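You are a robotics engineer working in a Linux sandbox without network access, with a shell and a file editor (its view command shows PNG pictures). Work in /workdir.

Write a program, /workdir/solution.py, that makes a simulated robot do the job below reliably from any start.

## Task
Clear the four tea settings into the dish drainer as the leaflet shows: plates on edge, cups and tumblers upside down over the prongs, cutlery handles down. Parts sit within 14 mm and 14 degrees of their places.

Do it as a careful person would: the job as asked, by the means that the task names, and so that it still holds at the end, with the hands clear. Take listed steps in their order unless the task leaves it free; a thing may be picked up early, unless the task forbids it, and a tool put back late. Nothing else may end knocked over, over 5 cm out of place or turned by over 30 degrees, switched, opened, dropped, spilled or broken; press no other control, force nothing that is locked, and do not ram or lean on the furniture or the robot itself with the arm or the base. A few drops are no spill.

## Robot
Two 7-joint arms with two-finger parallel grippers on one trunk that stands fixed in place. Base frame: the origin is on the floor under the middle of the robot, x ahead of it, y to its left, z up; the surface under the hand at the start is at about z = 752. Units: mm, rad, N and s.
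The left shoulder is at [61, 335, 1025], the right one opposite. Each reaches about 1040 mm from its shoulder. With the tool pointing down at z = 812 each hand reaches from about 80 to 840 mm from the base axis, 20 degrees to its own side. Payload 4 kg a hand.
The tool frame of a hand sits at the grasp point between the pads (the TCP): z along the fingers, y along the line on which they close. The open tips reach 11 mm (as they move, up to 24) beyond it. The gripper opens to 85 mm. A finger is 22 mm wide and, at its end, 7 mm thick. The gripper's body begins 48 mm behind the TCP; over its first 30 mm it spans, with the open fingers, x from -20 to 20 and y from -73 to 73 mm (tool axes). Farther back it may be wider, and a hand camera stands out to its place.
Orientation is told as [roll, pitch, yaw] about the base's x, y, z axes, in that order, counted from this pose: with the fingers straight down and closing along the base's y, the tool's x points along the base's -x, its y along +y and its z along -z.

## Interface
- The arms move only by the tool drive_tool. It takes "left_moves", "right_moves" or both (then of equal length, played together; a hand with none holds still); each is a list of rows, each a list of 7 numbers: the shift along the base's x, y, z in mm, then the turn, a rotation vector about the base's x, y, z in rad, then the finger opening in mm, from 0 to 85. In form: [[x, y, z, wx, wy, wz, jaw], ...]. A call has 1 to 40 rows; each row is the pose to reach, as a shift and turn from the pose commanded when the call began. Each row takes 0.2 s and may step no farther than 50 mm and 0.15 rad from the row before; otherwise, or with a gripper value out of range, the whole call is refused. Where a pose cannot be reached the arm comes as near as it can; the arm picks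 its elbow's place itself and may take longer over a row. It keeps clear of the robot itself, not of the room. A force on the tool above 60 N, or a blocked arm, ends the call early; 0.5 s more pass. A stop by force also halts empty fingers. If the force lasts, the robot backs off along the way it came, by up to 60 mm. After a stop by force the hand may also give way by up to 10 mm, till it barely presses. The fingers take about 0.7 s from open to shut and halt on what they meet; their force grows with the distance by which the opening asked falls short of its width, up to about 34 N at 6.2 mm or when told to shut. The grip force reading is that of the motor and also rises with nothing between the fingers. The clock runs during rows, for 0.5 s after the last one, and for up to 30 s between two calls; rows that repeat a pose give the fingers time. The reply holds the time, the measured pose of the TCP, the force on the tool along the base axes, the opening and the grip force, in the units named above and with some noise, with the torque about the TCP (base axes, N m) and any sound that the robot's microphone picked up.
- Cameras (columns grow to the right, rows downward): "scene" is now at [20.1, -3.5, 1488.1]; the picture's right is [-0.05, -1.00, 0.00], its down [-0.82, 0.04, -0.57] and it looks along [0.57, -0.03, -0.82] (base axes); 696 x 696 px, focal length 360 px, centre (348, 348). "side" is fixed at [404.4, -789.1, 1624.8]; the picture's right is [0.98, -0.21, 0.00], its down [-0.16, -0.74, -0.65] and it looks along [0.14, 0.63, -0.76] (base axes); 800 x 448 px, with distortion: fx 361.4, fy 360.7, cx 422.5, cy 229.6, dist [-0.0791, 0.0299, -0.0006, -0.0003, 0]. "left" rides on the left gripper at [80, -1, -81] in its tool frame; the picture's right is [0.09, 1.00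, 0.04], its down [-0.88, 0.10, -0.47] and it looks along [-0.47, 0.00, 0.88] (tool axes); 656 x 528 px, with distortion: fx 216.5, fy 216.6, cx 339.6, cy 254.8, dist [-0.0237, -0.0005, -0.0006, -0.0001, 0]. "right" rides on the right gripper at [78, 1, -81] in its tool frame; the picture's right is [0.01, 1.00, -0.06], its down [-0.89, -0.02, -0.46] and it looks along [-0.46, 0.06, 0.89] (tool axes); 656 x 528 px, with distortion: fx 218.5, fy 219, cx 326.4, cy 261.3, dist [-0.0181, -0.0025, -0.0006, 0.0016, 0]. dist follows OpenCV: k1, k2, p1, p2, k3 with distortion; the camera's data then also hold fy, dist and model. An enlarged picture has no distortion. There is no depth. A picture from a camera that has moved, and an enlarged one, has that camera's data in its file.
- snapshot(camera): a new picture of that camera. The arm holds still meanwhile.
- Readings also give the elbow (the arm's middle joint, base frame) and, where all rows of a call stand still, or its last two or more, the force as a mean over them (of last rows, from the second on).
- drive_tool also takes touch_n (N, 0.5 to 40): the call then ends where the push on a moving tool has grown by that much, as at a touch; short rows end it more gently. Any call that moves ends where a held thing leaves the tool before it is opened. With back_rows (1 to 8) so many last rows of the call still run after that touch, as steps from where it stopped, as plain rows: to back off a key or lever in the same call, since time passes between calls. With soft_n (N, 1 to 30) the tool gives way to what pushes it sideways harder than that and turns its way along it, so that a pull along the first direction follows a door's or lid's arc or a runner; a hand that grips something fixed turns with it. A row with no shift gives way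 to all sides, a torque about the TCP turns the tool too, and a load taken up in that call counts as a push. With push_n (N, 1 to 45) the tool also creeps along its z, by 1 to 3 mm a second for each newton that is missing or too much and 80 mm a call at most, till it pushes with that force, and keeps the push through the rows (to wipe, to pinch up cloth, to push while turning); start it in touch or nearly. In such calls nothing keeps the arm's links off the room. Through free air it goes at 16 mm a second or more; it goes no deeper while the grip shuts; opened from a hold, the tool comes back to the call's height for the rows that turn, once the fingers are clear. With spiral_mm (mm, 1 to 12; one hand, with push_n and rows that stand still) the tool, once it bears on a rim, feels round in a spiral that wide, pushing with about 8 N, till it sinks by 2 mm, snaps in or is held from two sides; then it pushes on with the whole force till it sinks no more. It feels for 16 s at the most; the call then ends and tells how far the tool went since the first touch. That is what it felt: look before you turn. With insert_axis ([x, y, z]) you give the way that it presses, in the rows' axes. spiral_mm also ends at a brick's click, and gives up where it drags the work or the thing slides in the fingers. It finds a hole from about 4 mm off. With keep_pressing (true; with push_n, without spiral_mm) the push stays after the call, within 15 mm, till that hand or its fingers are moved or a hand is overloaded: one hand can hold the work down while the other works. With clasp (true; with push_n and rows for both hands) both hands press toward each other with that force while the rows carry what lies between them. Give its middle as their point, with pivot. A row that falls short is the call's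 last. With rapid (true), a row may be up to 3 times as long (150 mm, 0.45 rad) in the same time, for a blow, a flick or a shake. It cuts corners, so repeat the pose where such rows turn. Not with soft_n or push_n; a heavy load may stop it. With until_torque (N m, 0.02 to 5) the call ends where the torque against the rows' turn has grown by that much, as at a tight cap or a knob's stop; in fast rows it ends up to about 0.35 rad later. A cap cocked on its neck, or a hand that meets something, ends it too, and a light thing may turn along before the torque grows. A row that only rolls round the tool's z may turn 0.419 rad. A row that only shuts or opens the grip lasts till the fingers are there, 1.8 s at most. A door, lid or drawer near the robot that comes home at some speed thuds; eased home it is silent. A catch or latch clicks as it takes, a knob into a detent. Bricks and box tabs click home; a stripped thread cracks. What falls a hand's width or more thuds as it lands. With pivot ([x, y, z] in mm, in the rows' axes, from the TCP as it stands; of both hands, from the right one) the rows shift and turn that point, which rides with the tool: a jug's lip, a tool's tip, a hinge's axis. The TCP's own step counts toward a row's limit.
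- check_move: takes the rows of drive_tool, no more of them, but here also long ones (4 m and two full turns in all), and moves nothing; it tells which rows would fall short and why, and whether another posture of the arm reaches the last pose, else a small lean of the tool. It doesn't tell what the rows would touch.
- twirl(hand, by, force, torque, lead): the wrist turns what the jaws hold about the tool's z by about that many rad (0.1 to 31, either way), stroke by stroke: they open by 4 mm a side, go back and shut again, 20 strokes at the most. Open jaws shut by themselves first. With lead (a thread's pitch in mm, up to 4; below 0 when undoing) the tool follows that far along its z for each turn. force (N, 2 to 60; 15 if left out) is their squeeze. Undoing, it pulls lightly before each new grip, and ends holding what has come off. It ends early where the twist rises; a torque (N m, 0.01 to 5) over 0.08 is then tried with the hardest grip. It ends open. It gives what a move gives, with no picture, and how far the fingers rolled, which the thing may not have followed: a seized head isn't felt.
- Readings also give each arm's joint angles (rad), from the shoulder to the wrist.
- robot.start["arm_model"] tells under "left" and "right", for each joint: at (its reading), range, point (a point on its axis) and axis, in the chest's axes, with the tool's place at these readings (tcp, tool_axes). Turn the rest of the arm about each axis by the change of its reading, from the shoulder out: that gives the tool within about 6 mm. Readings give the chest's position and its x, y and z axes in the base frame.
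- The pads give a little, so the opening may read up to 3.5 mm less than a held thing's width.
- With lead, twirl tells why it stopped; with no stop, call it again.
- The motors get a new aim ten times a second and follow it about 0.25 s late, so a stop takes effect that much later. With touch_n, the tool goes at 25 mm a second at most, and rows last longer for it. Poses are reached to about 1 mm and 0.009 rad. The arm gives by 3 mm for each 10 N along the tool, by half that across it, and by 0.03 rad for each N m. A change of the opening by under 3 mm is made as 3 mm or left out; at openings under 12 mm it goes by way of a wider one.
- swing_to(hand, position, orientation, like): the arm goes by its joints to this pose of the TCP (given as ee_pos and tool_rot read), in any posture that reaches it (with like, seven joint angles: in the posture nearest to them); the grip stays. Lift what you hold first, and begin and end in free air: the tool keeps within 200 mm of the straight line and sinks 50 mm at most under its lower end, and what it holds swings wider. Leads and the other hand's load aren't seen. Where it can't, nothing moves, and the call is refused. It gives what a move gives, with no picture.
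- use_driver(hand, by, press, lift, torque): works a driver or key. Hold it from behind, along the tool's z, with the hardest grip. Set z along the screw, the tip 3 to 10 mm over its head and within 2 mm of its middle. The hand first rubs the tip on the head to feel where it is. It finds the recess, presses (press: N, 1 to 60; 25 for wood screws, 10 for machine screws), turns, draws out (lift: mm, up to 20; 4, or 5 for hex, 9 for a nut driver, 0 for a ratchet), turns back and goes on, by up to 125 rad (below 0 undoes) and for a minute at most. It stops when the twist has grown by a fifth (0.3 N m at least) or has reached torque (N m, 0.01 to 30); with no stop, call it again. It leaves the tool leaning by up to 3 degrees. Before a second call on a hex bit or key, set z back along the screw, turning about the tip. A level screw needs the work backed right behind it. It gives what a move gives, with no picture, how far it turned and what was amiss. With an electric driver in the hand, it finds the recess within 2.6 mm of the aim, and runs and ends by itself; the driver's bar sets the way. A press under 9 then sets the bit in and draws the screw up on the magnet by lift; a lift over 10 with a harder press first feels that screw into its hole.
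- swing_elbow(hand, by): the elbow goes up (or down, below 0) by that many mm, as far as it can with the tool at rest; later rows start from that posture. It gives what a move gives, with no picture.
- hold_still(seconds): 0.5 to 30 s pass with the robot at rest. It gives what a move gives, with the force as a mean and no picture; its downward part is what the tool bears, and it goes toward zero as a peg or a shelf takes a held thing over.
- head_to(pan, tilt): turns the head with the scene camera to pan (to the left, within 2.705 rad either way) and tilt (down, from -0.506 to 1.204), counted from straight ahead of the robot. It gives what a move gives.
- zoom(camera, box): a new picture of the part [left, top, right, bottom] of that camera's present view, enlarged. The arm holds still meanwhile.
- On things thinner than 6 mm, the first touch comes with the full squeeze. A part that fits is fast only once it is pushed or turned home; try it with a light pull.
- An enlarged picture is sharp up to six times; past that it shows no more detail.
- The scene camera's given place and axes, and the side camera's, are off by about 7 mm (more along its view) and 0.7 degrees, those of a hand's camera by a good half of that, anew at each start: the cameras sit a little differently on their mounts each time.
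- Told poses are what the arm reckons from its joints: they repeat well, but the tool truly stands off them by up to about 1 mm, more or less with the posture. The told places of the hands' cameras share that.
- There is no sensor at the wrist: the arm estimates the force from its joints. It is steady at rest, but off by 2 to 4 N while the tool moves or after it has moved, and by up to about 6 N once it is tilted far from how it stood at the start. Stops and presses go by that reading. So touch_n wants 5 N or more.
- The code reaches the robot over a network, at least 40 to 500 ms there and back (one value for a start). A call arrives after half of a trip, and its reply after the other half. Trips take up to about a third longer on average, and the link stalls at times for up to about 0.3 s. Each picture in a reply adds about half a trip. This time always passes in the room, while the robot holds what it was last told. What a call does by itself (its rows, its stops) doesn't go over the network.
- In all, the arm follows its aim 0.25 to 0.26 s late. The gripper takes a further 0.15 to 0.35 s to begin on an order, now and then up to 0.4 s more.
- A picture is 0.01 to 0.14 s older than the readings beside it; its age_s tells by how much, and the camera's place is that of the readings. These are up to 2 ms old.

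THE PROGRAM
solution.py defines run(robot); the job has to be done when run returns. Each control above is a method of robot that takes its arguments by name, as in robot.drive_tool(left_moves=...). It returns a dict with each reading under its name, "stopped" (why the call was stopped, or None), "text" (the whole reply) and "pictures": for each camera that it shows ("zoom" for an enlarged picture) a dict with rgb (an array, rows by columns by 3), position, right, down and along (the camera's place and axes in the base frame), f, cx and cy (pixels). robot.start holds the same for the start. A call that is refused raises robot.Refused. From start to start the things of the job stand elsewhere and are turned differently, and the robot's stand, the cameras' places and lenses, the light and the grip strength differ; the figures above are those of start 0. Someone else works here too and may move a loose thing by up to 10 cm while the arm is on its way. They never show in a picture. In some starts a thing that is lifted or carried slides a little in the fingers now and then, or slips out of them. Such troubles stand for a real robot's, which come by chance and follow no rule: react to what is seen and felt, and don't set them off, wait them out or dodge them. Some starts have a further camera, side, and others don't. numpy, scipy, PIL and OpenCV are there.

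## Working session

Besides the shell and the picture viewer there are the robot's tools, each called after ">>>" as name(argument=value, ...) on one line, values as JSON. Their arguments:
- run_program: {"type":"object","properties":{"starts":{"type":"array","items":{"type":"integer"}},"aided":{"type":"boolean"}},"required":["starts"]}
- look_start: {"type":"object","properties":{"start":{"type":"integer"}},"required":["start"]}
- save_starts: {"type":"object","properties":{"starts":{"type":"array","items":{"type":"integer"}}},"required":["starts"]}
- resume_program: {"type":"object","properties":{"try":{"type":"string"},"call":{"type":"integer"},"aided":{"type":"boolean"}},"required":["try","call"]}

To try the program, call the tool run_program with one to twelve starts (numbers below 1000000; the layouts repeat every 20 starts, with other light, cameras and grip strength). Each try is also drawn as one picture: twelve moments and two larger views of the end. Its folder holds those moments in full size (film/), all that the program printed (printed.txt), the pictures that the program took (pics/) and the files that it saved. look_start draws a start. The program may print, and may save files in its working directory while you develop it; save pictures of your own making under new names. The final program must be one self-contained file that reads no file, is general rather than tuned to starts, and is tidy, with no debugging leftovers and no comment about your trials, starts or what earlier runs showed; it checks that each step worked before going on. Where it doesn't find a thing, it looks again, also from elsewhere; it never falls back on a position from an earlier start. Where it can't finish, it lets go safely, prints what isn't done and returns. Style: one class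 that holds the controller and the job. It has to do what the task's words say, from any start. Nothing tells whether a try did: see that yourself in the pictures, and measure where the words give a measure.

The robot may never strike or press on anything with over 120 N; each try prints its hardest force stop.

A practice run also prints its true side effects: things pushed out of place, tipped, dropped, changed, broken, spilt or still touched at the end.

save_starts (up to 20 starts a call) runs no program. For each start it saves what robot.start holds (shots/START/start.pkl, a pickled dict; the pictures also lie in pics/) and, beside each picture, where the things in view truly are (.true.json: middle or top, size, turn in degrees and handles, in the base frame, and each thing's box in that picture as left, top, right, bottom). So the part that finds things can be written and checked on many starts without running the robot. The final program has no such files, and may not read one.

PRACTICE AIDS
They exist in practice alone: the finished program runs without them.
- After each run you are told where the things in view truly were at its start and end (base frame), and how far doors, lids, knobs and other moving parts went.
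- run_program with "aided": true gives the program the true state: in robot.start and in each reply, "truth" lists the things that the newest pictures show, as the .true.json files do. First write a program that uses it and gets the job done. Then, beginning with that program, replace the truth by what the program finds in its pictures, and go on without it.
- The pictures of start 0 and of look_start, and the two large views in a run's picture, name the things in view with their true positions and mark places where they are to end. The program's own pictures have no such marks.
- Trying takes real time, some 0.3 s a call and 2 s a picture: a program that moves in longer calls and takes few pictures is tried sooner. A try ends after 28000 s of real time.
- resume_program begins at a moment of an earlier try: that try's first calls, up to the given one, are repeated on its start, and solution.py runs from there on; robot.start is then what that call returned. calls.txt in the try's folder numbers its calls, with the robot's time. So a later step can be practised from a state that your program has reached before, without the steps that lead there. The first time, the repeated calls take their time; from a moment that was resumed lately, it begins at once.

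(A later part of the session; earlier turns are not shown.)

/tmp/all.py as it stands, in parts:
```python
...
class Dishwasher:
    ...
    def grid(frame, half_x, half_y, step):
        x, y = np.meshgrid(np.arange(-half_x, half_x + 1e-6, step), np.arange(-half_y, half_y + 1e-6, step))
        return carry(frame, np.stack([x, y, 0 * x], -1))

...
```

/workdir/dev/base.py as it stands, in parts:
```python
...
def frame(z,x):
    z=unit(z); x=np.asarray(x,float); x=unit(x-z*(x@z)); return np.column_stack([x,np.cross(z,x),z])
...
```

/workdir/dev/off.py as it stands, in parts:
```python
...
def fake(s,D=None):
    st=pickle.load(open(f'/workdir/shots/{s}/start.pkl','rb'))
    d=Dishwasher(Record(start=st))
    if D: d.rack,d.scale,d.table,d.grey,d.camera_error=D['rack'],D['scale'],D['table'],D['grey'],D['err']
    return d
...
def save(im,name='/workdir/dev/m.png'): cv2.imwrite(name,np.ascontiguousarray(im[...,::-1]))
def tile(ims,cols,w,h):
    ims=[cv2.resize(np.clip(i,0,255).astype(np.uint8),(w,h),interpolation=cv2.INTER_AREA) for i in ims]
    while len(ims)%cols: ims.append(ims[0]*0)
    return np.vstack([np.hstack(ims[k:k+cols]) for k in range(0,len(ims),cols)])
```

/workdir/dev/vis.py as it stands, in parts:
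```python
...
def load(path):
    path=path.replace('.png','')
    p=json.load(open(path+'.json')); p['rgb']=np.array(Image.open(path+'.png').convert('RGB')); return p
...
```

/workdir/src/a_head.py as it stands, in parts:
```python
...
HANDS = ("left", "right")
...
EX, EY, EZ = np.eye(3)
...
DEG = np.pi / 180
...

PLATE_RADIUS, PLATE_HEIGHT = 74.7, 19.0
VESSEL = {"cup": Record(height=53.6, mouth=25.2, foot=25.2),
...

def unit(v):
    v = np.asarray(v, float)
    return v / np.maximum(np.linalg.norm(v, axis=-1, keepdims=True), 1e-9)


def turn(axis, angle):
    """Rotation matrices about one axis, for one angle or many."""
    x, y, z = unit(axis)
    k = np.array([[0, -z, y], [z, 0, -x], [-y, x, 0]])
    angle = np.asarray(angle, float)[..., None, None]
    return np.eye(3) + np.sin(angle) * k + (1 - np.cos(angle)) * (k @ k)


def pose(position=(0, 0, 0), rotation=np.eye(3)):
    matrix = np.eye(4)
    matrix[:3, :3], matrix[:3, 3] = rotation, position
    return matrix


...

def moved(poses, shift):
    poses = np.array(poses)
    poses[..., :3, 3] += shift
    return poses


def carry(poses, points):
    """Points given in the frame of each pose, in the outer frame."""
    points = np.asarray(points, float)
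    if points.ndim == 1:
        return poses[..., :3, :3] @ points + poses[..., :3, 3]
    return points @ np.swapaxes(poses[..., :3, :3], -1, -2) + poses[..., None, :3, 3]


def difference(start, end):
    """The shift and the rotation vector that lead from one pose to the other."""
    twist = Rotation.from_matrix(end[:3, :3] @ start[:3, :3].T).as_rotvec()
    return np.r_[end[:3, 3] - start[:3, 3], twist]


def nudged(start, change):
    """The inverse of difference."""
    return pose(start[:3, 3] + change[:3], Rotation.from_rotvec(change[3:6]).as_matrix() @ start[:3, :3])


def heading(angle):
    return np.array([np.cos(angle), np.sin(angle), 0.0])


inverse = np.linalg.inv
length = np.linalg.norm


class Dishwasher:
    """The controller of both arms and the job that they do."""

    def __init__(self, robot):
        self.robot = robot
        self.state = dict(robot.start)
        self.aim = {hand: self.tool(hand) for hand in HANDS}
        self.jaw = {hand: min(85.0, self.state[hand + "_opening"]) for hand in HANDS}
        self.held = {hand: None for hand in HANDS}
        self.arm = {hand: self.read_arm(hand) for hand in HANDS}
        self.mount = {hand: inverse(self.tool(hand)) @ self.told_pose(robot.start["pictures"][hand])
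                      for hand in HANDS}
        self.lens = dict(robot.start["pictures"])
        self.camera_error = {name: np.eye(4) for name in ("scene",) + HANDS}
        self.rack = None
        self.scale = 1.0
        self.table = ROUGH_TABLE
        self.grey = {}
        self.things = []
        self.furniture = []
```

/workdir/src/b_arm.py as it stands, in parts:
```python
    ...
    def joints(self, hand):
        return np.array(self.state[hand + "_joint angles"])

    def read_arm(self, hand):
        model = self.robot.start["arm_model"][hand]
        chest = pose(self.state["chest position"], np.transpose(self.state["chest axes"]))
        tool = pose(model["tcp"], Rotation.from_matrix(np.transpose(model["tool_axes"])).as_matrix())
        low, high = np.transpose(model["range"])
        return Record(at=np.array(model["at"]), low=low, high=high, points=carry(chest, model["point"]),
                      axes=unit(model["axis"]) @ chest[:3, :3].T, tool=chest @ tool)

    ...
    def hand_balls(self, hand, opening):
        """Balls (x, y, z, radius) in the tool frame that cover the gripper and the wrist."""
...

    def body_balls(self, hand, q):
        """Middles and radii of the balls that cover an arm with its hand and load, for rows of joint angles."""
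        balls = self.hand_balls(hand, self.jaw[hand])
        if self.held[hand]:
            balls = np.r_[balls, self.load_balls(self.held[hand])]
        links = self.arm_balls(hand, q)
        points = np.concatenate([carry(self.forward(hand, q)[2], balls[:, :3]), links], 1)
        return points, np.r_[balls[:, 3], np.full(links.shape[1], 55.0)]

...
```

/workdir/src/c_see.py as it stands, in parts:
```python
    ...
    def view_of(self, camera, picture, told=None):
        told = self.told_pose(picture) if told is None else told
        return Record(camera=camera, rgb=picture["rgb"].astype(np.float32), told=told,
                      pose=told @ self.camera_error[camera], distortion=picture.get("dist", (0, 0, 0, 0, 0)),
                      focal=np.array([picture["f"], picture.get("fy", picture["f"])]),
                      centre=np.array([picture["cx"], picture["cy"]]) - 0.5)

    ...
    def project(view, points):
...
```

View /workdir/dev/m.png

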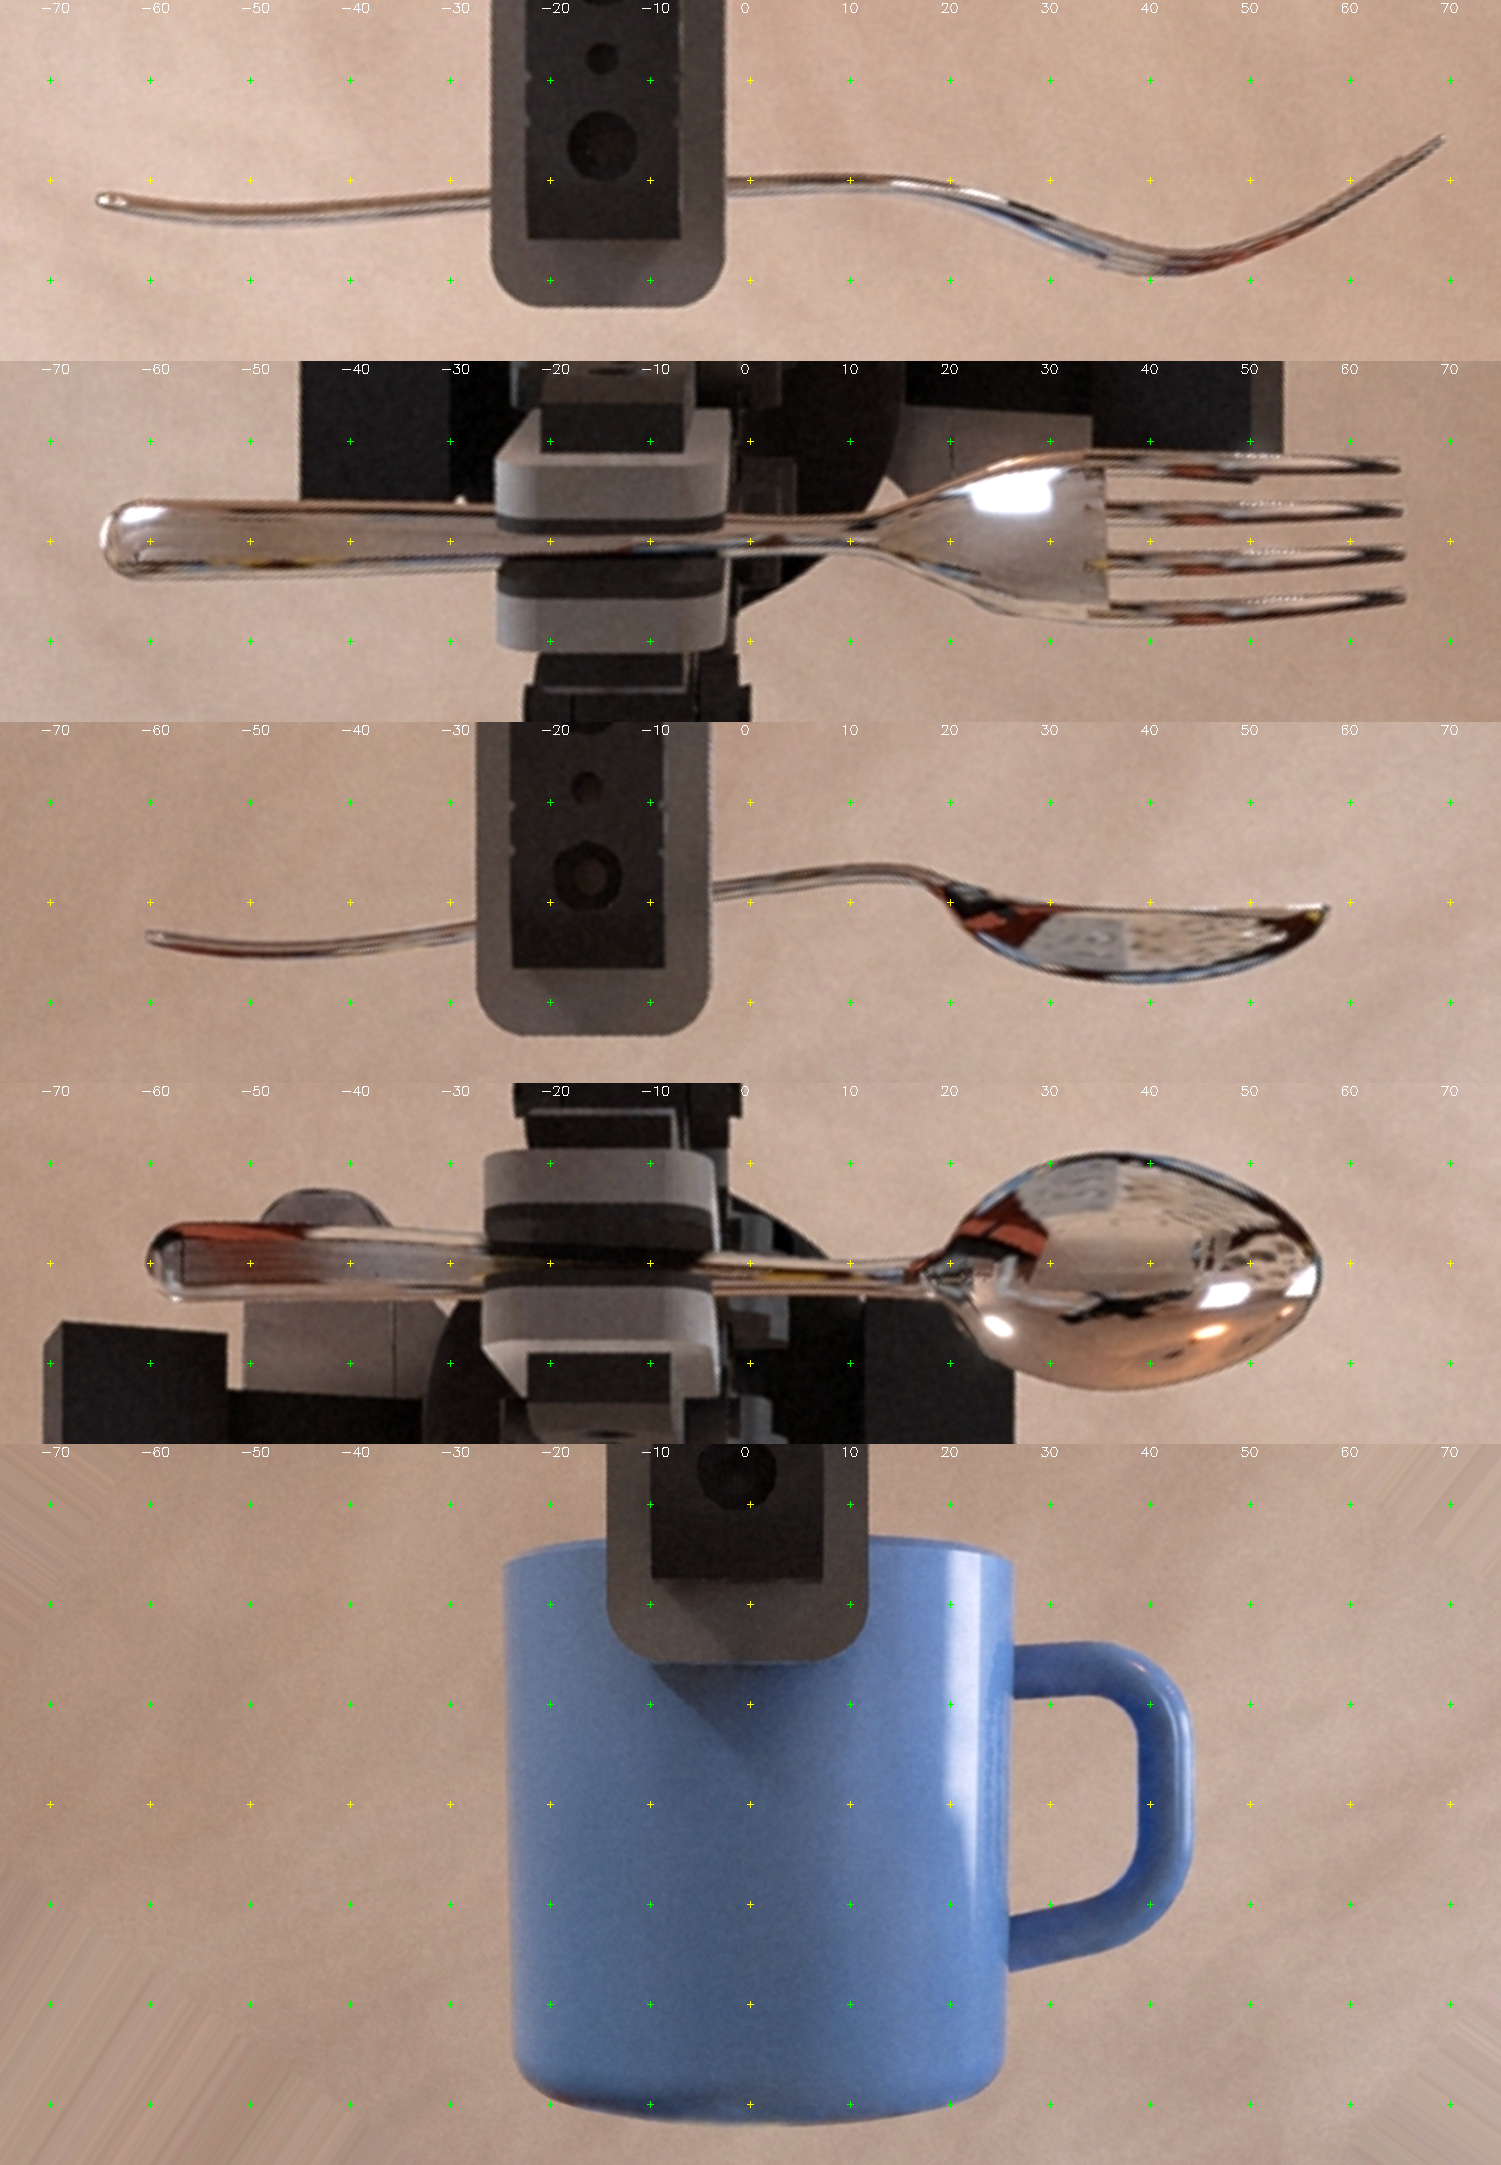

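```bash
cd /workdir && python3 - <<'EOF'
s=open('src/a_head.py').read()
old=s[s.index("PLATE_RADIUS, PLATE_HEIGHT"):s.index("def unit")]
new='''# Crockery: origin under the foot, z to the mouth, x to the handle; circles are (radius, z).
ROUND = {"plate": Record(mouth=(74.7, 18.0), foot=(42.0, 0.0), rings=((71.0, 18.5), (63.5, 17.0))),
         "cup": Record(mouth=(25.3, 53.3), foot=(23.9, 1.8), rings=((23.0, 53.3),)),
         "tumbler": Record(mouth=(23.8, 76.2), foot=(19.5, 1.0), rings=((22.0, 76.2),))}
HANDLE = np.array([(26, 0, 42.7), (30, 0, 42.9), (34.5, 0, 43), (38.5, 0, 41.3), (40.5, 0, 37), (40.5, 0, 31),
                   (40.5, 0, 26), (38.5, 0, 21), (33.5, 0, 17.8), (29.5, 0, 16.8), (25.5, 0, 15.8)])
VESSELS = ("cup", "tumbler")

# Cutlery: origin in the middle, x to the head, z to the hollow side; rows are (x, half width, z).
CUTLERY = {"fork": np.array([(-67.3, 0, -4.9), (-66, 2.7, -5), (-63, 3.9, -5.2), (-54, 3.8, -5.7), (-42, 3.4, -4.8),
                             (-29, 2.8, -3.1), (-4, 1.9, -0.6), (8, 1.9, 0.1), (12, 2.8, 0), (20, 6.3, -0.8),
                             (26, 8, -2.6), (33, 8.6, -5.2), (41, 8.5, -6.2), (48, 8.3, -4.8), (58, 7.9, 0.6),
                             (67.2, 7.2, 7), (67.3, 0, 7)]),
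           "spoon": np.array([(-59.2, 0, -3.9), (-58.2, 2.6, -4), (-55.7, 3.8, -4.2), (-46, 3.7, -4.7), (-26, 3, -2.6),
                              (-2, 2.1, 2.4), (13, 1.9, 4.6), (19.7, 2.6, 3.7), (24.3, 7, 2.3), (30.3, 10.6, 1.9),
                              (38.3, 12.1, 1.5), (46.3, 10.9, 1.7), (53.3, 7.6, 2), (57.8, 3.3, 2.2), (59.2, 0, 2.3)])}
HEIGHT_ON_PLATE = {"fork": 21.3, "spoon": 19.7}


'''
s=s.replace(old,new)
s=s.replace('''def heading(angle):
    return np.array([np.cos(angle), np.sin(angle), 0.0])
''','''def heading(angle):
    return np.stack([np.cos(angle), np.sin(angle), np.zeros_like(angle)], -1)


def middle_of(kind):
    return EZ * ROUND[kind].mouth[1] / 2 if kind in ROUND else np.zeros(3)


def edge_of(kind):
    """Points along one edge of a piece of cutlery."""
    rows = CUTLERY[kind]
    x = np.union1d(rows[:, 0], np.arange(-50.0, 56, 10))
    return np.stack([x, np.interp(x, rows[:, 0], rows[:, 1]), np.interp(x, rows[:, 0], rows[:, 2])], 1)
''')
s=s.replace('''def moved(poses, shift):
    poses = np.array(poses)
    poses[..., :3, 3] += shift
    return poses
''','''def moved(poses, shift):
    return pose(poses[..., :3, 3] + shift, poses[..., :3, :3])
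''')
s=s.replace('''    matrix = np.eye(4)
    matrix[:3, :3], matrix[:3, 3] = rotation, position
    return matrix
''','''    """One pose, or many from rows of positions and rotations."""
    matrix = np.zeros(np.broadcast_shapes(np.shape(position)[:-1], np.shape(rotation)[:-2]) + (4, 4))
    matrix[..., :3, :3], matrix[..., :3, 3], matrix[..., 3, 3] = rotation, position, 1
    return matrix
''')
s=s.replace('''    return pose(start[:3, 3] + change[:3], Rotation.from_rotvec(change[3:6]).as_matrix() @ start[:3, :3])''','''    rotation = Rotation.from_rotvec(change[..., 3:]).as_matrix()
    return pose(start[..., :3, 3] + change[..., :3], rotation @ start[..., :3, :3])''')
s=s.replace("        self.furniture = []\n","        self.furniture = []\n        self.random = np.random.default_rng(0)\n")
open('src/a_head.py','w').write(s)
s=open('src/c_see.py').read()
s=s.replace('''                      centre=np.array([picture["cx"], picture["cy"]]) - 0.5)''','''                      centre=np.array([picture["cx"], picture["cy"]]) - 0.5, maps={},
                      arms=[self.body_balls(hand, self.joints(hand)[None], loaded=False) for hand in HANDS])''')
open('src/c_see.py','w').write(s)
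s=open('src/b_arm.py').read()
s=s.replace('''    def body_balls(self, hand, q):''','''    def body_balls(self, hand, q, loaded=True):''').replace('''        balls = self.hand_balls(hand, self.jaw[hand])
        if self.held[hand]:''','''        balls = self.hand_balls(hand, self.opening(hand))
        if loaded and self.held[hand]:''').replace('''    def read_arm(self''','''    def opening(self, hand):
        return self.state[hand + "_opening"]

    def read_arm(self''')
open('src/b_arm.py','w').write(s)
EOF
cat > src/d_match.py <<'EOF'
    # ------------------------------------------------------------ matching outlines

    def prepare(self, view):
        """Adds to a view its maps of colour, of edge directions and of what the arms leave in sight."""
        smooth = cv2.GaussianBlur(view.rgb, (0, 0), 1.1)
        grey = self.grey[view.camera]
        red, green, blue = np.moveaxis(np.log(smooth * (grey.mean() / grey) + 8), 2, 0)
        bluish = np.clip((blue - red - 0.12) / 0.15, 0, 1) * np.clip((green - red) / 0.06, 0, 1)
        yellow = np.clip((green - blue - 0.45) / 0.25, 0, 1) * np.clip((0.55 - red + green) / 0.15, 0, 1)
        shade = np.log(smooth + 30)
        dx, dy = (cv2.Sobel(shade, -1, *order, scale=1 / 8) for order in ((1, 0), (0, 1)))
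        doubled = np.dstack([(dx * dx - dy * dy).mean(2), (2 * dx * dy).mean(2)])
        power = length(doubled, axis=2)
        floor = 4 * np.median(power) + 1e-4
        view.maps = {"plate": bluish, "cup": bluish, "handle": bluish, "tumbler": yellow, "fork": 1 - bluish,
                     "spoon": 1 - bluish, "edges": doubled / (cv2.dilate(power, np.ones((5, 5))) + floor)[..., None]}
        view.open = np.ones(power.shape, np.float32)
        for points, radii in view.arms:
            depths = (points[0] - view.pose[:3, 3]) @ view.pose[:3, 2]
            for pixel, depth, radius in zip(self.project(view, points[0]), depths, radii):
                if depth > 2 * radius:
                    cv2.circle(view.open, pixel.astype(int).tolist(), int((radius + 1) * view.focal[0] / depth), 0, -1)
        view.clear = view.open.copy()

    @staticmethod
    def edge_map(view, blur):
        """The edge directions of a view, spread over about this many pixels."""
        blur = 2 ** (round(2 * np.log2(np.clip(blur, 0.7, 16))) / 2)
        if blur not in view.maps:
            spread = cv2.GaussianBlur(view.maps["edges"], (0, 0), blur) * np.float32(np.hypot(blur, 1))
            view.maps[blur] = spread / np.sqrt(0.6 + 0.4 * (spread ** 2).sum(2, keepdims=True))
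        return view.maps[blur]

    def contours(self, kind, poses, eye):
        """In a thing's own frame, the lines where it shows edges to an eye and points where it shows its colour."""
        if kind in CUTLERY:
            edge = edge_of(kind)[None]
            return [edge, edge * [1, -1, 1]], (edge * [1, 0, 1])[:, 2:-5]
        eye = np.einsum("nij,ni->nj", poses[:, :3, :3], eye - poses[:, :3, 3]) / self.scale
        if kind == "handle":
            across = 2.8 * unit(np.cross(np.gradient(HANDLE, axis=0), eye[:, None] - HANDLE))
            return [HANDLE + across, HANDLE - across], HANDLE[None]
        shape, (x, y, z) = ROUND[kind], eye.T
        mouth, foot = np.array(shape.mouth), np.array(shape.foot)
        side = np.arccos(np.clip((foot[0] + (mouth[0] - foot[0]) * z / mouth[1]) / np.hypot(x, y), -1, 1))

        def arc(circle, span, count):
            angles = np.arctan2(y, x)[:, None] + span[:, None] * np.linspace(-1, 1, count)
            return circle[0] * heading(angles) + circle[1] * EZ

        rim = np.where(z > mouth[1], np.pi, side)
        walls = np.stack([arc(circle, side, 2) for circle in np.linspace(foot, mouth, 8)], 2)
        lines = [arc(mouth, rim, 29), arc(foot, np.where(z < 0, np.pi, side), 15), walls[:, 0], walls[:, 1]]
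        lines += [arc(ring, np.pi * (z > mouth[1]), 25) for ring in shape.rings]
        if kind == "plate":
            return lines, arc((52, 12), rim, 20)
        skin = [arc(foot + part * (mouth - foot), 0.7 * side, 5) for part in (0.2, 0.5, 0.8)]
        return lines, np.concatenate(skin + [arc(mouth - (1.1, 0.3), rim, 12)], 1)

    def match(self, views, kind, poses, blur=1.0):
        """For each pose of a thing: how well its edges and its colour show, and how much of it is in sight."""
        sums = np.zeros((5, len(poses)))
        for view in views:
            lines, skin = self.contours(kind, poses, view.pose[:3, 3])
            joined = np.concatenate([np.arange(line.shape[1]) > 0 for line in lines])[1:]
            pixels = self.project(view, carry(poses, self.scale * np.concatenate(lines, 1))).astype(np.float32)
            middles, (dx, dy) = (pixels[:, 1:] + pixels[:, :-1]) / 2, np.moveaxis(np.diff(pixels, axis=1), 2, 0)
            density = view.focal[0] / length(poses[:, :3, 3] - view.pose[:3, 3], axis=1).mean()
            edges = cv2.remap(self.edge_map(view, blur * density), middles, None, cv2.INTER_LINEAR)
            size = np.hypot(dx, dy) + 1e-6
            along = -(edges[..., 0] * (dx * dx - dy * dy) + edges[..., 1] * 2 * dx * dy) / size ** 2
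            weight = joined * size / density
            shown = weight * cv2.remap(view.clear, middles, None, cv2.INTER_LINEAR)
            pixels = self.project(view, carry(poses, self.scale * skin)).astype(np.float32)
            colour, clear = (cv2.remap(m, pixels, None, cv2.INTER_LINEAR) for m in (view.maps[kind], view.clear))
            sums += [part.sum(1) for part in (shown * along, shown, weight, colour * clear, clear)]
        edge, colour = sums[0] / (0.75 * sums[1] + 0.25 * sums[2]), sums[3] / (sums[4] + 1)
        return Record(edge=edge, colour=colour, shown=sums[1] / sums[2], score=edge * (0.3 + 0.7 * np.sqrt(colour)))

    def fit(self, views, kind, seeds, freedom, blur=3.0, keep=1, finest=0.5):
        """The poses that match best near the seeds; the rows of freedom are the shifts and turns allowed."""
        centre = pose(self.scale * middle_of(kind))
        poses, count, reach = np.reshape(seeds, (-1, 4, 4)), 14 * len(freedom), 1.0
        while reach * blur > 0.25 * finest:
            draws = self.random.normal(size=(len(poses), max(count, 200 // len(poses)), len(freedom)))
            draws *= reach * self.random.choice([0.0, 0.3, 0.8], draws.shape)
            draws[:, 0] = 0
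            starts = np.repeat(poses @ centre, draws.shape[1], 0)
            tried = nudged(starts, draws.reshape(len(starts), -1) @ freedom) @ inverse(centre)
            scores = self.match(views, kind, tried, max(finest, reach * blur)).score.reshape(len(poses), -1)
            order = np.argsort(-scores.max(1))[:max(keep, int(0.7 * len(poses)))]
            poses = tried.reshape(len(poses), -1, 4, 4)[order, scores.argmax(1)[order]]
            reach *= 0.78
        return poses[:keep]

    def cover(self, view, thing):
        """Marks what a cup, a tumbler or a plate hides in a view."""
        lines = self.contours(thing.kind, thing.pose[None], view.pose[:3, 3])[0]
        middle = middle_of(thing.kind)
        points = np.concatenate(lines, 1)[0]
        pixels = self.project(view, carry(thing.pose, self.scale * (points + 2 * unit(points - middle))))
        cv2.fillConvexPoly(view.clear, cv2.convexHull(pixels.astype(np.int32)), 0)

EOF
cat >> dev/off.py <<'EOF'
def draw(d,v,kind,P,im=None,col=(0,255,0)):
    if im is None: im=np.ascontiguousarray(np.clip(v.rgb*1.2,0,255).astype(np.uint8))
    for l in d.contours(kind,P[None],v.pose[:3,3])[0]:
        cv2.polylines(im,[(d.project(v,carry(P,d.scale*l[0]))*16).astype(np.int32)],False,col,1,cv2.LINE_AA,4)
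    return im
def prep(d,v):
    v.rgb=v.rgb.astype(np.float32)
    if not hasattr(v,'arms'): v.arms=[]
    d.prepare(v); return v
KIND=lambda t: next((k for k in ('plate','cup','tumbler','fork','spoon') if k in t['name']),None)
def tpose(d,t):
    k=KIND(t); c=np.array(t['centre']); yaw=t['yaw']*DEG if 'yaw' in t else 0
    if k in CUTLERY: return pose(c,turn(EZ,yaw)@turn(EY,2.2*DEG))
    if k=='cup': c=c-10.2*d.scale*heading(yaw)
    return pose((c[0],c[1],d.table),turn(EZ,yaw))
EOF
cat > dev/t1.py <<'EOF'
from off import *
FL=np.diag([4,4,0,0,0,0.])[:2]
data=[]
for s in range(10):
    D=pickle.load(open(f'/workdir/runs/015_start{s}/data.pkl','rb')); d=fake(s,D)
    for v in D['V'][4:]:
        prep(d,v)
        for t in D['truth']:
            k=KIND(t)
            if k in ROUND:
                P=tpose(d,t)
                if d.match([v],k,P[None]).shown[0]>.98:
                    Q=d.fit([v],k,P,FL,2)[0]; m=d.match([v],k,Q[None]); data.append((d,v,k,Q,m.edge[0],m.colour[0],Q[:2,3]-P[:2,3]))
for k in ROUND:
    L=[x for x in data if x[2]==k]; print(k,len(L),np.percentile([x[4] for x in L],[0,10,50,90]),np.percentile([x[5] for x in L],[0,10,50,90]),np.median([x[6] for x in L],0),np.percentile([length(x[6]) for x in L],[50,90,100]))
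    L=[list(x) for x in sorted(L,key=lambda x:-x[4])[:24]]
    g=np.array([(a,b,0) for a in np.arange(-.8,.81,.2) for b in np.arange(-.8,.81,.2)])
    def total(upd=False):
        tot=0
        for x in L:
            T=moved(x[3],g); e=x[0].match([x[1]],k,T,.5).edge; tot+=e.max()
            if upd: x[3]=T[e.argmax()]
        return tot/len(L)
    sh=ROUND[k]; p=np.array([sh.mouth,sh.foot,*sh.rings])
    def setp(p): sh.mouth,sh.foot,sh.rings=p[0],p[1],p[2:]
    best=total()
    for step in (1.6,.8,.8,.4,.4,.2,.2):
        for i in np.ndindex(p.shape):
            for sg in (1,-1):
                q=p.copy(); q[i]+=sg*step; setp(q); t=total()
                if t>best+1e-4: best,p=t,q; total(True); break
                setp(p)
    print(p.tolist(),best)
EOF
cd dev && python3 -c "
import pickle;print(pickle.load(open('/workdir/runs/015_start0/data.pkl','rb'))['truth'][2])"; time python3 t1.py
```

```text
{'name': 'cake fork', 'centre': [420.0, 272.0, 773.0], 'size': [130.0, 17.0, 14.0], 'yaw': 28.0, 'tilt': 9, 'foot_top_z': [761.0, 785.0], 'handles': [[404.0, 264.0, 771.0]]}
plate 24 [0.58 0.68 0.73 0.82] [0.57 0.66 0.76 0.83] [ 0.76 -0.01] [1.87 3.14 3.57]
[[74.7, 16.599999999999998], [46.4, -4.2], [71.0, 17.099999999999998], [64.69999999999999, 16.2]] 0.7781656749781355
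cup 16 [0.57 0.66 0.8  0.84] [0.78 0.79 0.85 0.96] [0.42 0.16] [0.95 1.61 1.77]
[[26.3, 52.3], [24.7, 1.2], [23.0, 52.099999999999994]] 0.7827366629741583
tumbler 15 [0.19 0.68 0.84 0.92] [0.43 0.85 0.96 0.96] [-0.2   0.01] [0.9  1.67 1.74]
[[22.0, 76.2], [21.900000000000002, 3.4], [22.0, 76.2]] 0.7664496436604352
real	0m13.809s
user	0m12.753s
sys	0m1.120s
```

```bash
cd /workdir && python3 - <<'EOF'
s=open('src/d_match.py').read()
s=s.replace('''        shade = np.log(smooth + 30)
        dx, dy = (cv2.Sobel(shade, -1, *order, scale=1 / 8) for order in ((1, 0), (0, 1)))
''','''        level = cv2.blur(smooth, (25, 25)) + 30
        dx, dy = (cv2.Sobel(smooth, -1, *order, scale=1 / 8) / level for order in ((1, 0), (0, 1)))
''')
open('src/d_match.py','w').write(s)
s=open('src/a_head.py').read()
s=s.replace("foot=(19.5, 1.0), rings=((22.0, 76.2),)","foot=(21.5, 2.0), rings=((21.8, 76.2),)").replace("mouth=(74.7, 18.0), foot=(42.0, 0.0), rings=((71.0, 18.5), (63.5, 17.0))","mouth=(74.7, 17.0), foot=(42.0, 0.0), rings=((71.0, 17.5), (64.7, 16.5))")
open('src/a_head.py','w').write(s)
EOF
cat >> dev/t1.py <<'EOF'
ims=[]
for k in ROUND:
    L=sorted([x for x in data if x[2]==k],key=lambda x:x[4])
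    for x in L[:2]+L[-1:]:
        im=draw(x[0],x[1],k,x[3]); c=x[0].project(x[1],carry(x[3],middle_of(k))); r=190 if k=='plate' else 110
        ims.append(cv2.getRectSubPix(im,(2*r,2*r),tuple(c)))
    e=length(x[0].edge_map(x[1],1),axis=2)*200; ims.append(cv2.getRectSubPix(np.dstack([e,e,x[1].maps[k]*200]).clip(0,255).astype(np.uint8),(2*r,2*r),tuple(c)))
save(tile(ims,4,400,400))
EOF
cd dev; python3 t1.py
```

```text
plate 24 [0.64 0.75 0.83 0.89] [0.57 0.65 0.76 0.83] [0.57 0.16] [1.42 2.54 2.75]
[[74.3, 16.599999999999998], [46.4, -2.0], [71.0, 17.099999999999998], [64.7, 16.5]] 0.7824133484123523
cup 16 [0.62 0.71 0.84 0.89] [0.78 0.78 0.86 0.96] [0.35 0.19] [1.05 1.57 1.84]
[[26.1, 53.3], [24.299999999999997, 2.8], [23.0, 53.300000000000004]] 0.7882337756388355
tumbler 15 [0.25 0.74 0.9  0.94] [0.43 0.81 0.96 0.96] [0.05 0.11] [0.85 1.55 1.66]
[[23.8, 77.80000000000001], [21.1, 4.4], [21.8, 77.80000000000001]] 0.7783743986522844
```

View /workdir/dev/m.png

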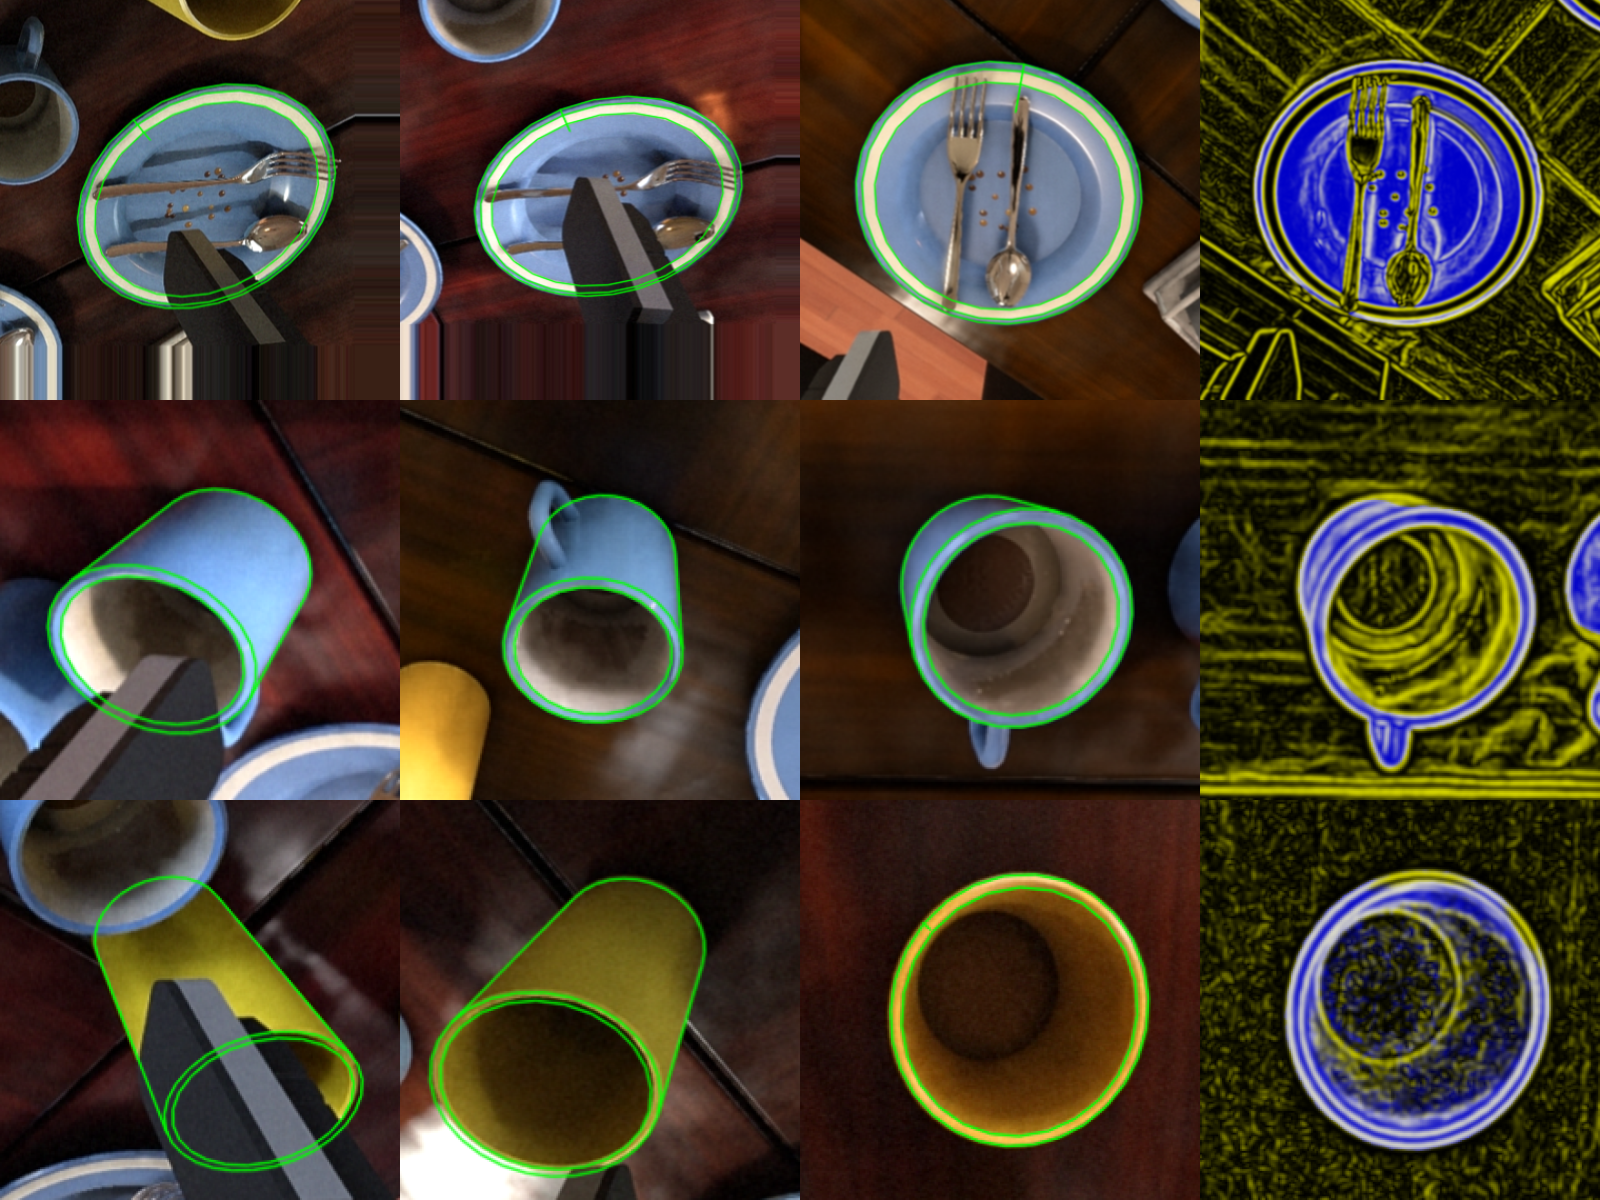

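```bash
cd /workdir && python3 - <<'EOF'
s=open('src/a_head.py').read()
old=s[s.index('ROUND = {'):s.index('HANDLE = ')]
s=s.replace(old,'''ROUND = {"plate": Record(mouth=(74.5, 16.8), foot=(42.0, 0.0), rings=((71.0, 17.3), (64.7, 16.5))),
         "cup": Record(mouth=(25.8, 53.3), foot=(24.2, 2.4), rings=((23.0, 53.3),)),
         "tumbler": Record(mouth=(23.9, 76.8), foot=(21.1, 3.0), rings=((21.9, 76.8),))}
''')
open('src/a_head.py','w').write(s)
s=open('src/d_match.py').read()
s=s.replace('''        lines = [arc(mouth''','''        walls *= (np.sin(side) > 0.01)[:, None, None, None]
        lines = [arc(mouth''')
s=s[:s.index("    def cover")]+'''    def mask(self, views, thing):
        """Marks what the other things hide of this one, or all that they cover while its place is unknown."""
        for view in views:
            if not view.maps:
                self.prepare(view)
            view.clear, eye = view.open.copy(), view.pose[:3, 3]
            distance = np.inf if thing.pose is None else length(self.middle(thing) - eye)
            for other in self.things:
                if other is thing or other.pose is None or length(self.middle(other) - eye) > distance:
                    continue
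                lines = self.contours(other.kind, other.pose[None], eye)[0]
                pixels = [self.project(view, carry(other.pose, self.scale * line[0])).astype(np.int32) for line in lines]
                if other.kind in CUTLERY:
                    border = np.r_[pixels[0], pixels[1][::-1]]
                elif thing.kind in CUTLERY and other.kind == "plate" and other.pose[2, 2] > 0.9:
                    continue
                else:
                    border = cv2.convexHull(np.concatenate(pixels))
                cv2.fillPoly(view.clear, [border], 0)
                cv2.polylines(view.clear, [border], True, 0, int(3 * view.focal[0] / length(self.middle(other) - eye)) + 1)

    def middle(self, thing):
        return carry(thing.pose, self.scale * middle_of(thing.kind))

    def spot_handle(self, views, cup):
        """Turns a cup's pose about its axis to where the views so far show its handle."""
        spun = cup.pose @ pose(rotation=turn(EZ, np.arange(144) * 2.5 * DEG))
        for view in views:
            for line in self.contours("cup", cup.pose[None], view.pose[:3, 3])[0]:
                pixels = self.project(view, carry(cup.pose, self.scale * line[0])).astype(np.int32)
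                width = 3 * view.focal[0] / length(self.middle(cup) - view.pose[:3, 3])
                cv2.polylines(view.clear, [pixels], False, 0, int(width) + 1)
            found = self.match([view], "handle", spun, 0.8)
            cup.votes = 0.8 * cup.votes + found.edge * found.colour * np.sqrt(found.shown)
        best = np.argmax(cup.votes)
        cup.pose, cup.votes = spun[best], np.roll(cup.votes, -best)

'''
open('src/d_match.py','w').write(s)
EOF
cat > src/e_find.py <<'EOF'
    # ------------------------------------------------------------ finding the things

    @staticmethod
    def freedom(frame, shifts, turns):
        """Rows of the shifts and turns allowed along and about the axes of a frame."""
        rows = np.kron(np.eye(2), frame[:3, :3].T) * np.r_[shifts, turns][:, None]
        return rows[rows.any(1)]

    def candidates(self, views, kind, poses, count):
        """The best few of many rough poses, each fitted to the views."""
        blur = 2.0 if kind in CUTLERY else 3.0
        scores = np.concatenate([self.match(views, kind, part, blur).score
                                 for part in np.array_split(poses, len(poses) // 1500 + 1)])
        marks = carry(poses, [(-20, 0, 0), (20, 0, 0)] if kind in CUTLERY else [(0, 0, 0), (0, 0, 40)])
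        found = []
        while len(found) < count and scores.max() > 0.15:
            best = np.argmax(scores)
            found.append(self.fit(views, kind, poses[best], self.freedom(np.eye(4), (4, 4, 0), (0, 0, 0.07)), 2.0)[0])
            scores[length(marks - marks[best], axis=2).max(1) < (7 if kind in CUTLERY else 14)] = 0
        return found

    def assign(self, views, things, found):
        """Gives the things the candidate poses that match best, each hiding what it covers from the next."""
        while True:
            offers = []
            for thing in {thing.kind: thing for thing in things if thing.pose is None and found[thing.kind]}.values():
                self.mask(views, thing)
                scores = self.match(views, thing.kind, np.array(found[thing.kind]), 1.2).score
                offers.append((scores.max(), thing, found[thing.kind][np.argmax(scores)]))
            score, thing, place = max(offers, key=lambda offer: offer[0], default=(0, None, None))
            if score < 0.1:
                return
            thing.pose, thing.votes, thing.score = place, 0.0, score
EOF
cat > dev/t2.py <<'EOF'
from off import *
ims=[]
for s in range(10):
    D=pickle.load(open(f'/workdir/runs/015_start{s}/data.pkl','rb')); d=fake(s,D); t0=time.time()
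    d.things=[]
    for k,side in enumerate((1,-1)):
        v=prep(d,D['V'][k])
        places=d.grid(d.rack@pose((-side*430,0,0)),210,290,5).reshape(-1,3)
        found={k:d.candidates([v],k,pose(places),8 if k!='plate' else 3) for k in ROUND}
        T=[Record(kind=k,pose=None) for k in ROUND for _ in range(4)]; d.things+=T
        d.assign([v],T,found)
        for t in T:
            if t.pose is None: continue
            if t.kind=='cup': d.mask([v],t); d.spot_handle([v],t)
            if t.kind=='plate' and t.score>.4:
                C=[Record(kind=k,pose=None) for k in CUTLERY]; d.things+=C
                off=np.array([(x,y,0) for x in np.arange(-12,13,4) for y in np.arange(-36,37,2.5)])
                found={k:d.candidates([v],k,(t.pose@pose(rotation=turn(EZ,np.arange(0,360,3)*DEG))[:,None]@pose(off+EZ*HEIGHT_ON_PLATE[k]*d.scale,turn(EY,2.2*DEG))).reshape(-1,4,4),3) for k in CUTLERY}
                d.assign([v],C,found); T=T+C
        im=None
        for t in T:
            if t.pose is not None and t.score>.3:
                im=draw(d,v,t.kind,t.pose,im)
                if t.kind=='cup': draw(d,v,'handle',t.pose,im,(255,0,0))
        ims.append(im[60:610,100*(side>0)+40*(side>0):][:,:550])
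    print(s,'%.1f s'%(time.time()-t0),{k:[round(t.score*100) for t in sorted([t for t in d.things if t.kind==k and t.pose is not None],key=lambda t:-t.score)] for k in [*ROUND,*CUTLERY]})
    E={}
    for t in D['truth']:
        k=KIND(t)
        if k:
            P=tpose(d,t); b=min([x for x in d.things if x.kind==k and x.pose is not None],key=lambda x:length(x.pose[:3,3]-P[:3,3]))
            e=difference(P,b.pose); E.setdefault(k,[]).append((round(length(e[:2])),round(e[5]/DEG))+((round(100*b.votes[0]),) if k=='cup' else ()) if k not in('plate','tumbler') else round(length(e[:2])))
    print('   ',str(E).replace(' ',''))
save(tile(ims[:12],4,500,500))
EOF
cd dev; python3 t2.py
```

```text
0 3.3 s {'plate': [81, 78, 78, 76], 'cup': [69, 68, 67, 66], 'tumbler': [68, 65, 64, 57, 20], 'fork': [], 'spoon': []}Traceback (most recent call last):
  File "/workdir/dev/t2.py", line 31, in <module>
    P=tpose(d,t); b=min([x for x in d.things if x.kind==k and x.pose is not None],key=lambda x:length(x.pose[:3,3]-P[:3,3]))
                    ~~~^^^^^^^^^^^^^^^^^^^^^^^^^^^^^^^^^^^^^^^^^^^^^^^^^^^^^^^^^^^^^^^^^^^^^^^^^^^^^^^^^^^^^^^^^^^^^^^^^^^^^
ValueError: min() iterable argument is empty
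```

```bash
cd /workdir/dev; sed -i 's/d.things+=C$/d.things+=C; d.mask([v],C[0])/' t2.py; python3 t2.py
```

```text
0 3.7 s {'plate': [81, 78, 78, 76], 'cup': [69, 68, 67, 66], 'tumbler': [68, 65, 64, 57, 20], 'fork': [62, 60, 54, 44], 'spoon': [66, 65, 56, 48]}
    {'plate':[0,1,6],'fork':[(1,-1),(2,-1),(6,0)],'spoon':[(2,0),(1,-1),(5,-1)],'cup':[(2,1,32),(2,2,45),(6,-1,35)],'tumbler':[8,6,2]}
1 3.6 s {'plate': [83, 83, 76, 73], 'cup': [71, 69, 67, 59], 'tumbler': [71, 70, 67, 66, 16, 12], 'fork': [65, 60, 59, 52], 'spoon': [66, 62, 62, 61]}
    {'plate':[1,2,3],'fork':[(1,0),(1,-1),(3,-1)],'spoon':[(0,0),(2,-2),(3,-1)],'cup':[(2,-1,40),(5,-85,2),(4,-2,38)],'tumbler':[1,1,1]}
2 3.5 s {'plate': [78, 78, 77, 76], 'cup': [74, 71, 67, 53], 'tumbler': [73, 73, 71, 67], 'fork': [50, 48, 47], 'spoon': [61, 60, 60, 58]}
    {'plate':[2,2,2],'fork':[(38,-179),(4,-1),(199,129)],'spoon':[(39,178),(1,1),(45,-1)],'cup':[(1,0,49),(1,-171,22),(1,-1,29)],'tumbler':[3,1,2]}
3 3.6 s {'plate': [83, 76, 76, 76], 'cup': [65, 64, 62, 61], 'tumbler': [64, 64, 62, 61, 16], 'fork': [57, 57, 54, 52], 'spoon': [70, 68, 63, 61]}
    {'plate':[3,3,5],'fork':[(2,0),(2,-2),(5,0)],'spoon':[(2,0),(2,-2),(3,-1)],'cup':[(5,1,47),(2,-157,29),(5,-1,40)],'tumbler':[3,2,2]}
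4 3.7 s {'plate': [83, 81, 77, 75], 'cup': [73, 66, 62, 55], 'tumbler': [64, 63, 62, 61, 17], 'fork': [61, 55, 53, 49], 'spoon': [67, 62, 61, 56]}
    {'plate':[3,5,4],'fork':[(2,0),(5,-1),(3,0)],'spoon':[(1,0),(4,1),(1,0)],'cup':[(2,118,42),(3,-169,2),(3,-2,52)],'tumbler':[3,4,3]}
5 3.7 s {'plate': [82, 82, 81, 76], 'cup': [74, 71, 70, 67], 'tumbler': [73, 72, 72, 71, 24, 18, 17, 10], 'fork': [64, 62, 60, 52], 'spoon': [74, 66, 66, 55]}
    {'plate':[2,3,1],'fork':[(1,0),(1,-1),(0,0)],'spoon':[(1,0),(2,-1),(2,0)],'cup':[(0,-1,68),(0,-2,58),(2,-2,41)],'tumbler':[1,1,2]}
6 3.6 s {'plate': [83, 80, 77, 75], 'cup': [65, 63, 63, 59], 'tumbler': [75, 74, 68, 65, 16, 15, 13], 'fork': [60, 59, 56, 49], 'spoon': [68, 68, 62, 56]}
    {'plate':[1,2,2],'fork':[(3,-1),(2,-1),(1,0)],'spoon':[(1,0),(1,-1),(2,0)],'cup':[(0,-1,44),(1,2,15),(0,-1,57)],'tumbler':[1,1,1]}
7 3.7 s {'plate': [85, 79, 78, 77], 'cup': [72, 65, 57, 50], 'tumbler': [72, 72, 70, 69], 'fork': [59, 53, 52, 46], 'spoon': [64, 62, 62, 51]}
    {'plate':[2,2,1],'fork':[(1,-1),(4,0),(3,0)],'spoon':[(1,0),(3,1),(3,0)],'cup':[(3,-3,22),(1,-56,2),(1,0,26)],'tumbler':[1,2,2]}
8 3.5 s {'plate': [82, 81, 78, 77], 'cup': [65, 61, 56, 49], 'tumbler': [74, 71, 68, 62], 'fork': [67, 59, 52, 46], 'spoon': [70, 66, 60, 56]}
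    {'plate':[2,4,4],'fork':[(3,-1),(2,-1),(5,-1)],'spoon':[(1,-1),(2,-2),(3,0)],'cup':[(3,-153,25),(4,2,45),(4,-2,39)],'tumbler':[5,3,3]}
9 3.6 s {'plate': [79, 79, 77, 72], 'cup': [66, 61, 58, 52], 'tumbler': [70, 70, 70, 68], 'fork': [56, 56, 52, 44], 'spoon': [68, 63, 59, 45]}
    {'plate':[1,2,4],'fork':[(2,-1),(2,-1),(4,0)],'spoon':[(2,0),(2,-1),(2,-1)],'cup':[(3,0,38),(3,3,22),(2,0,50)],'tumbler':[2,3,3]}
```

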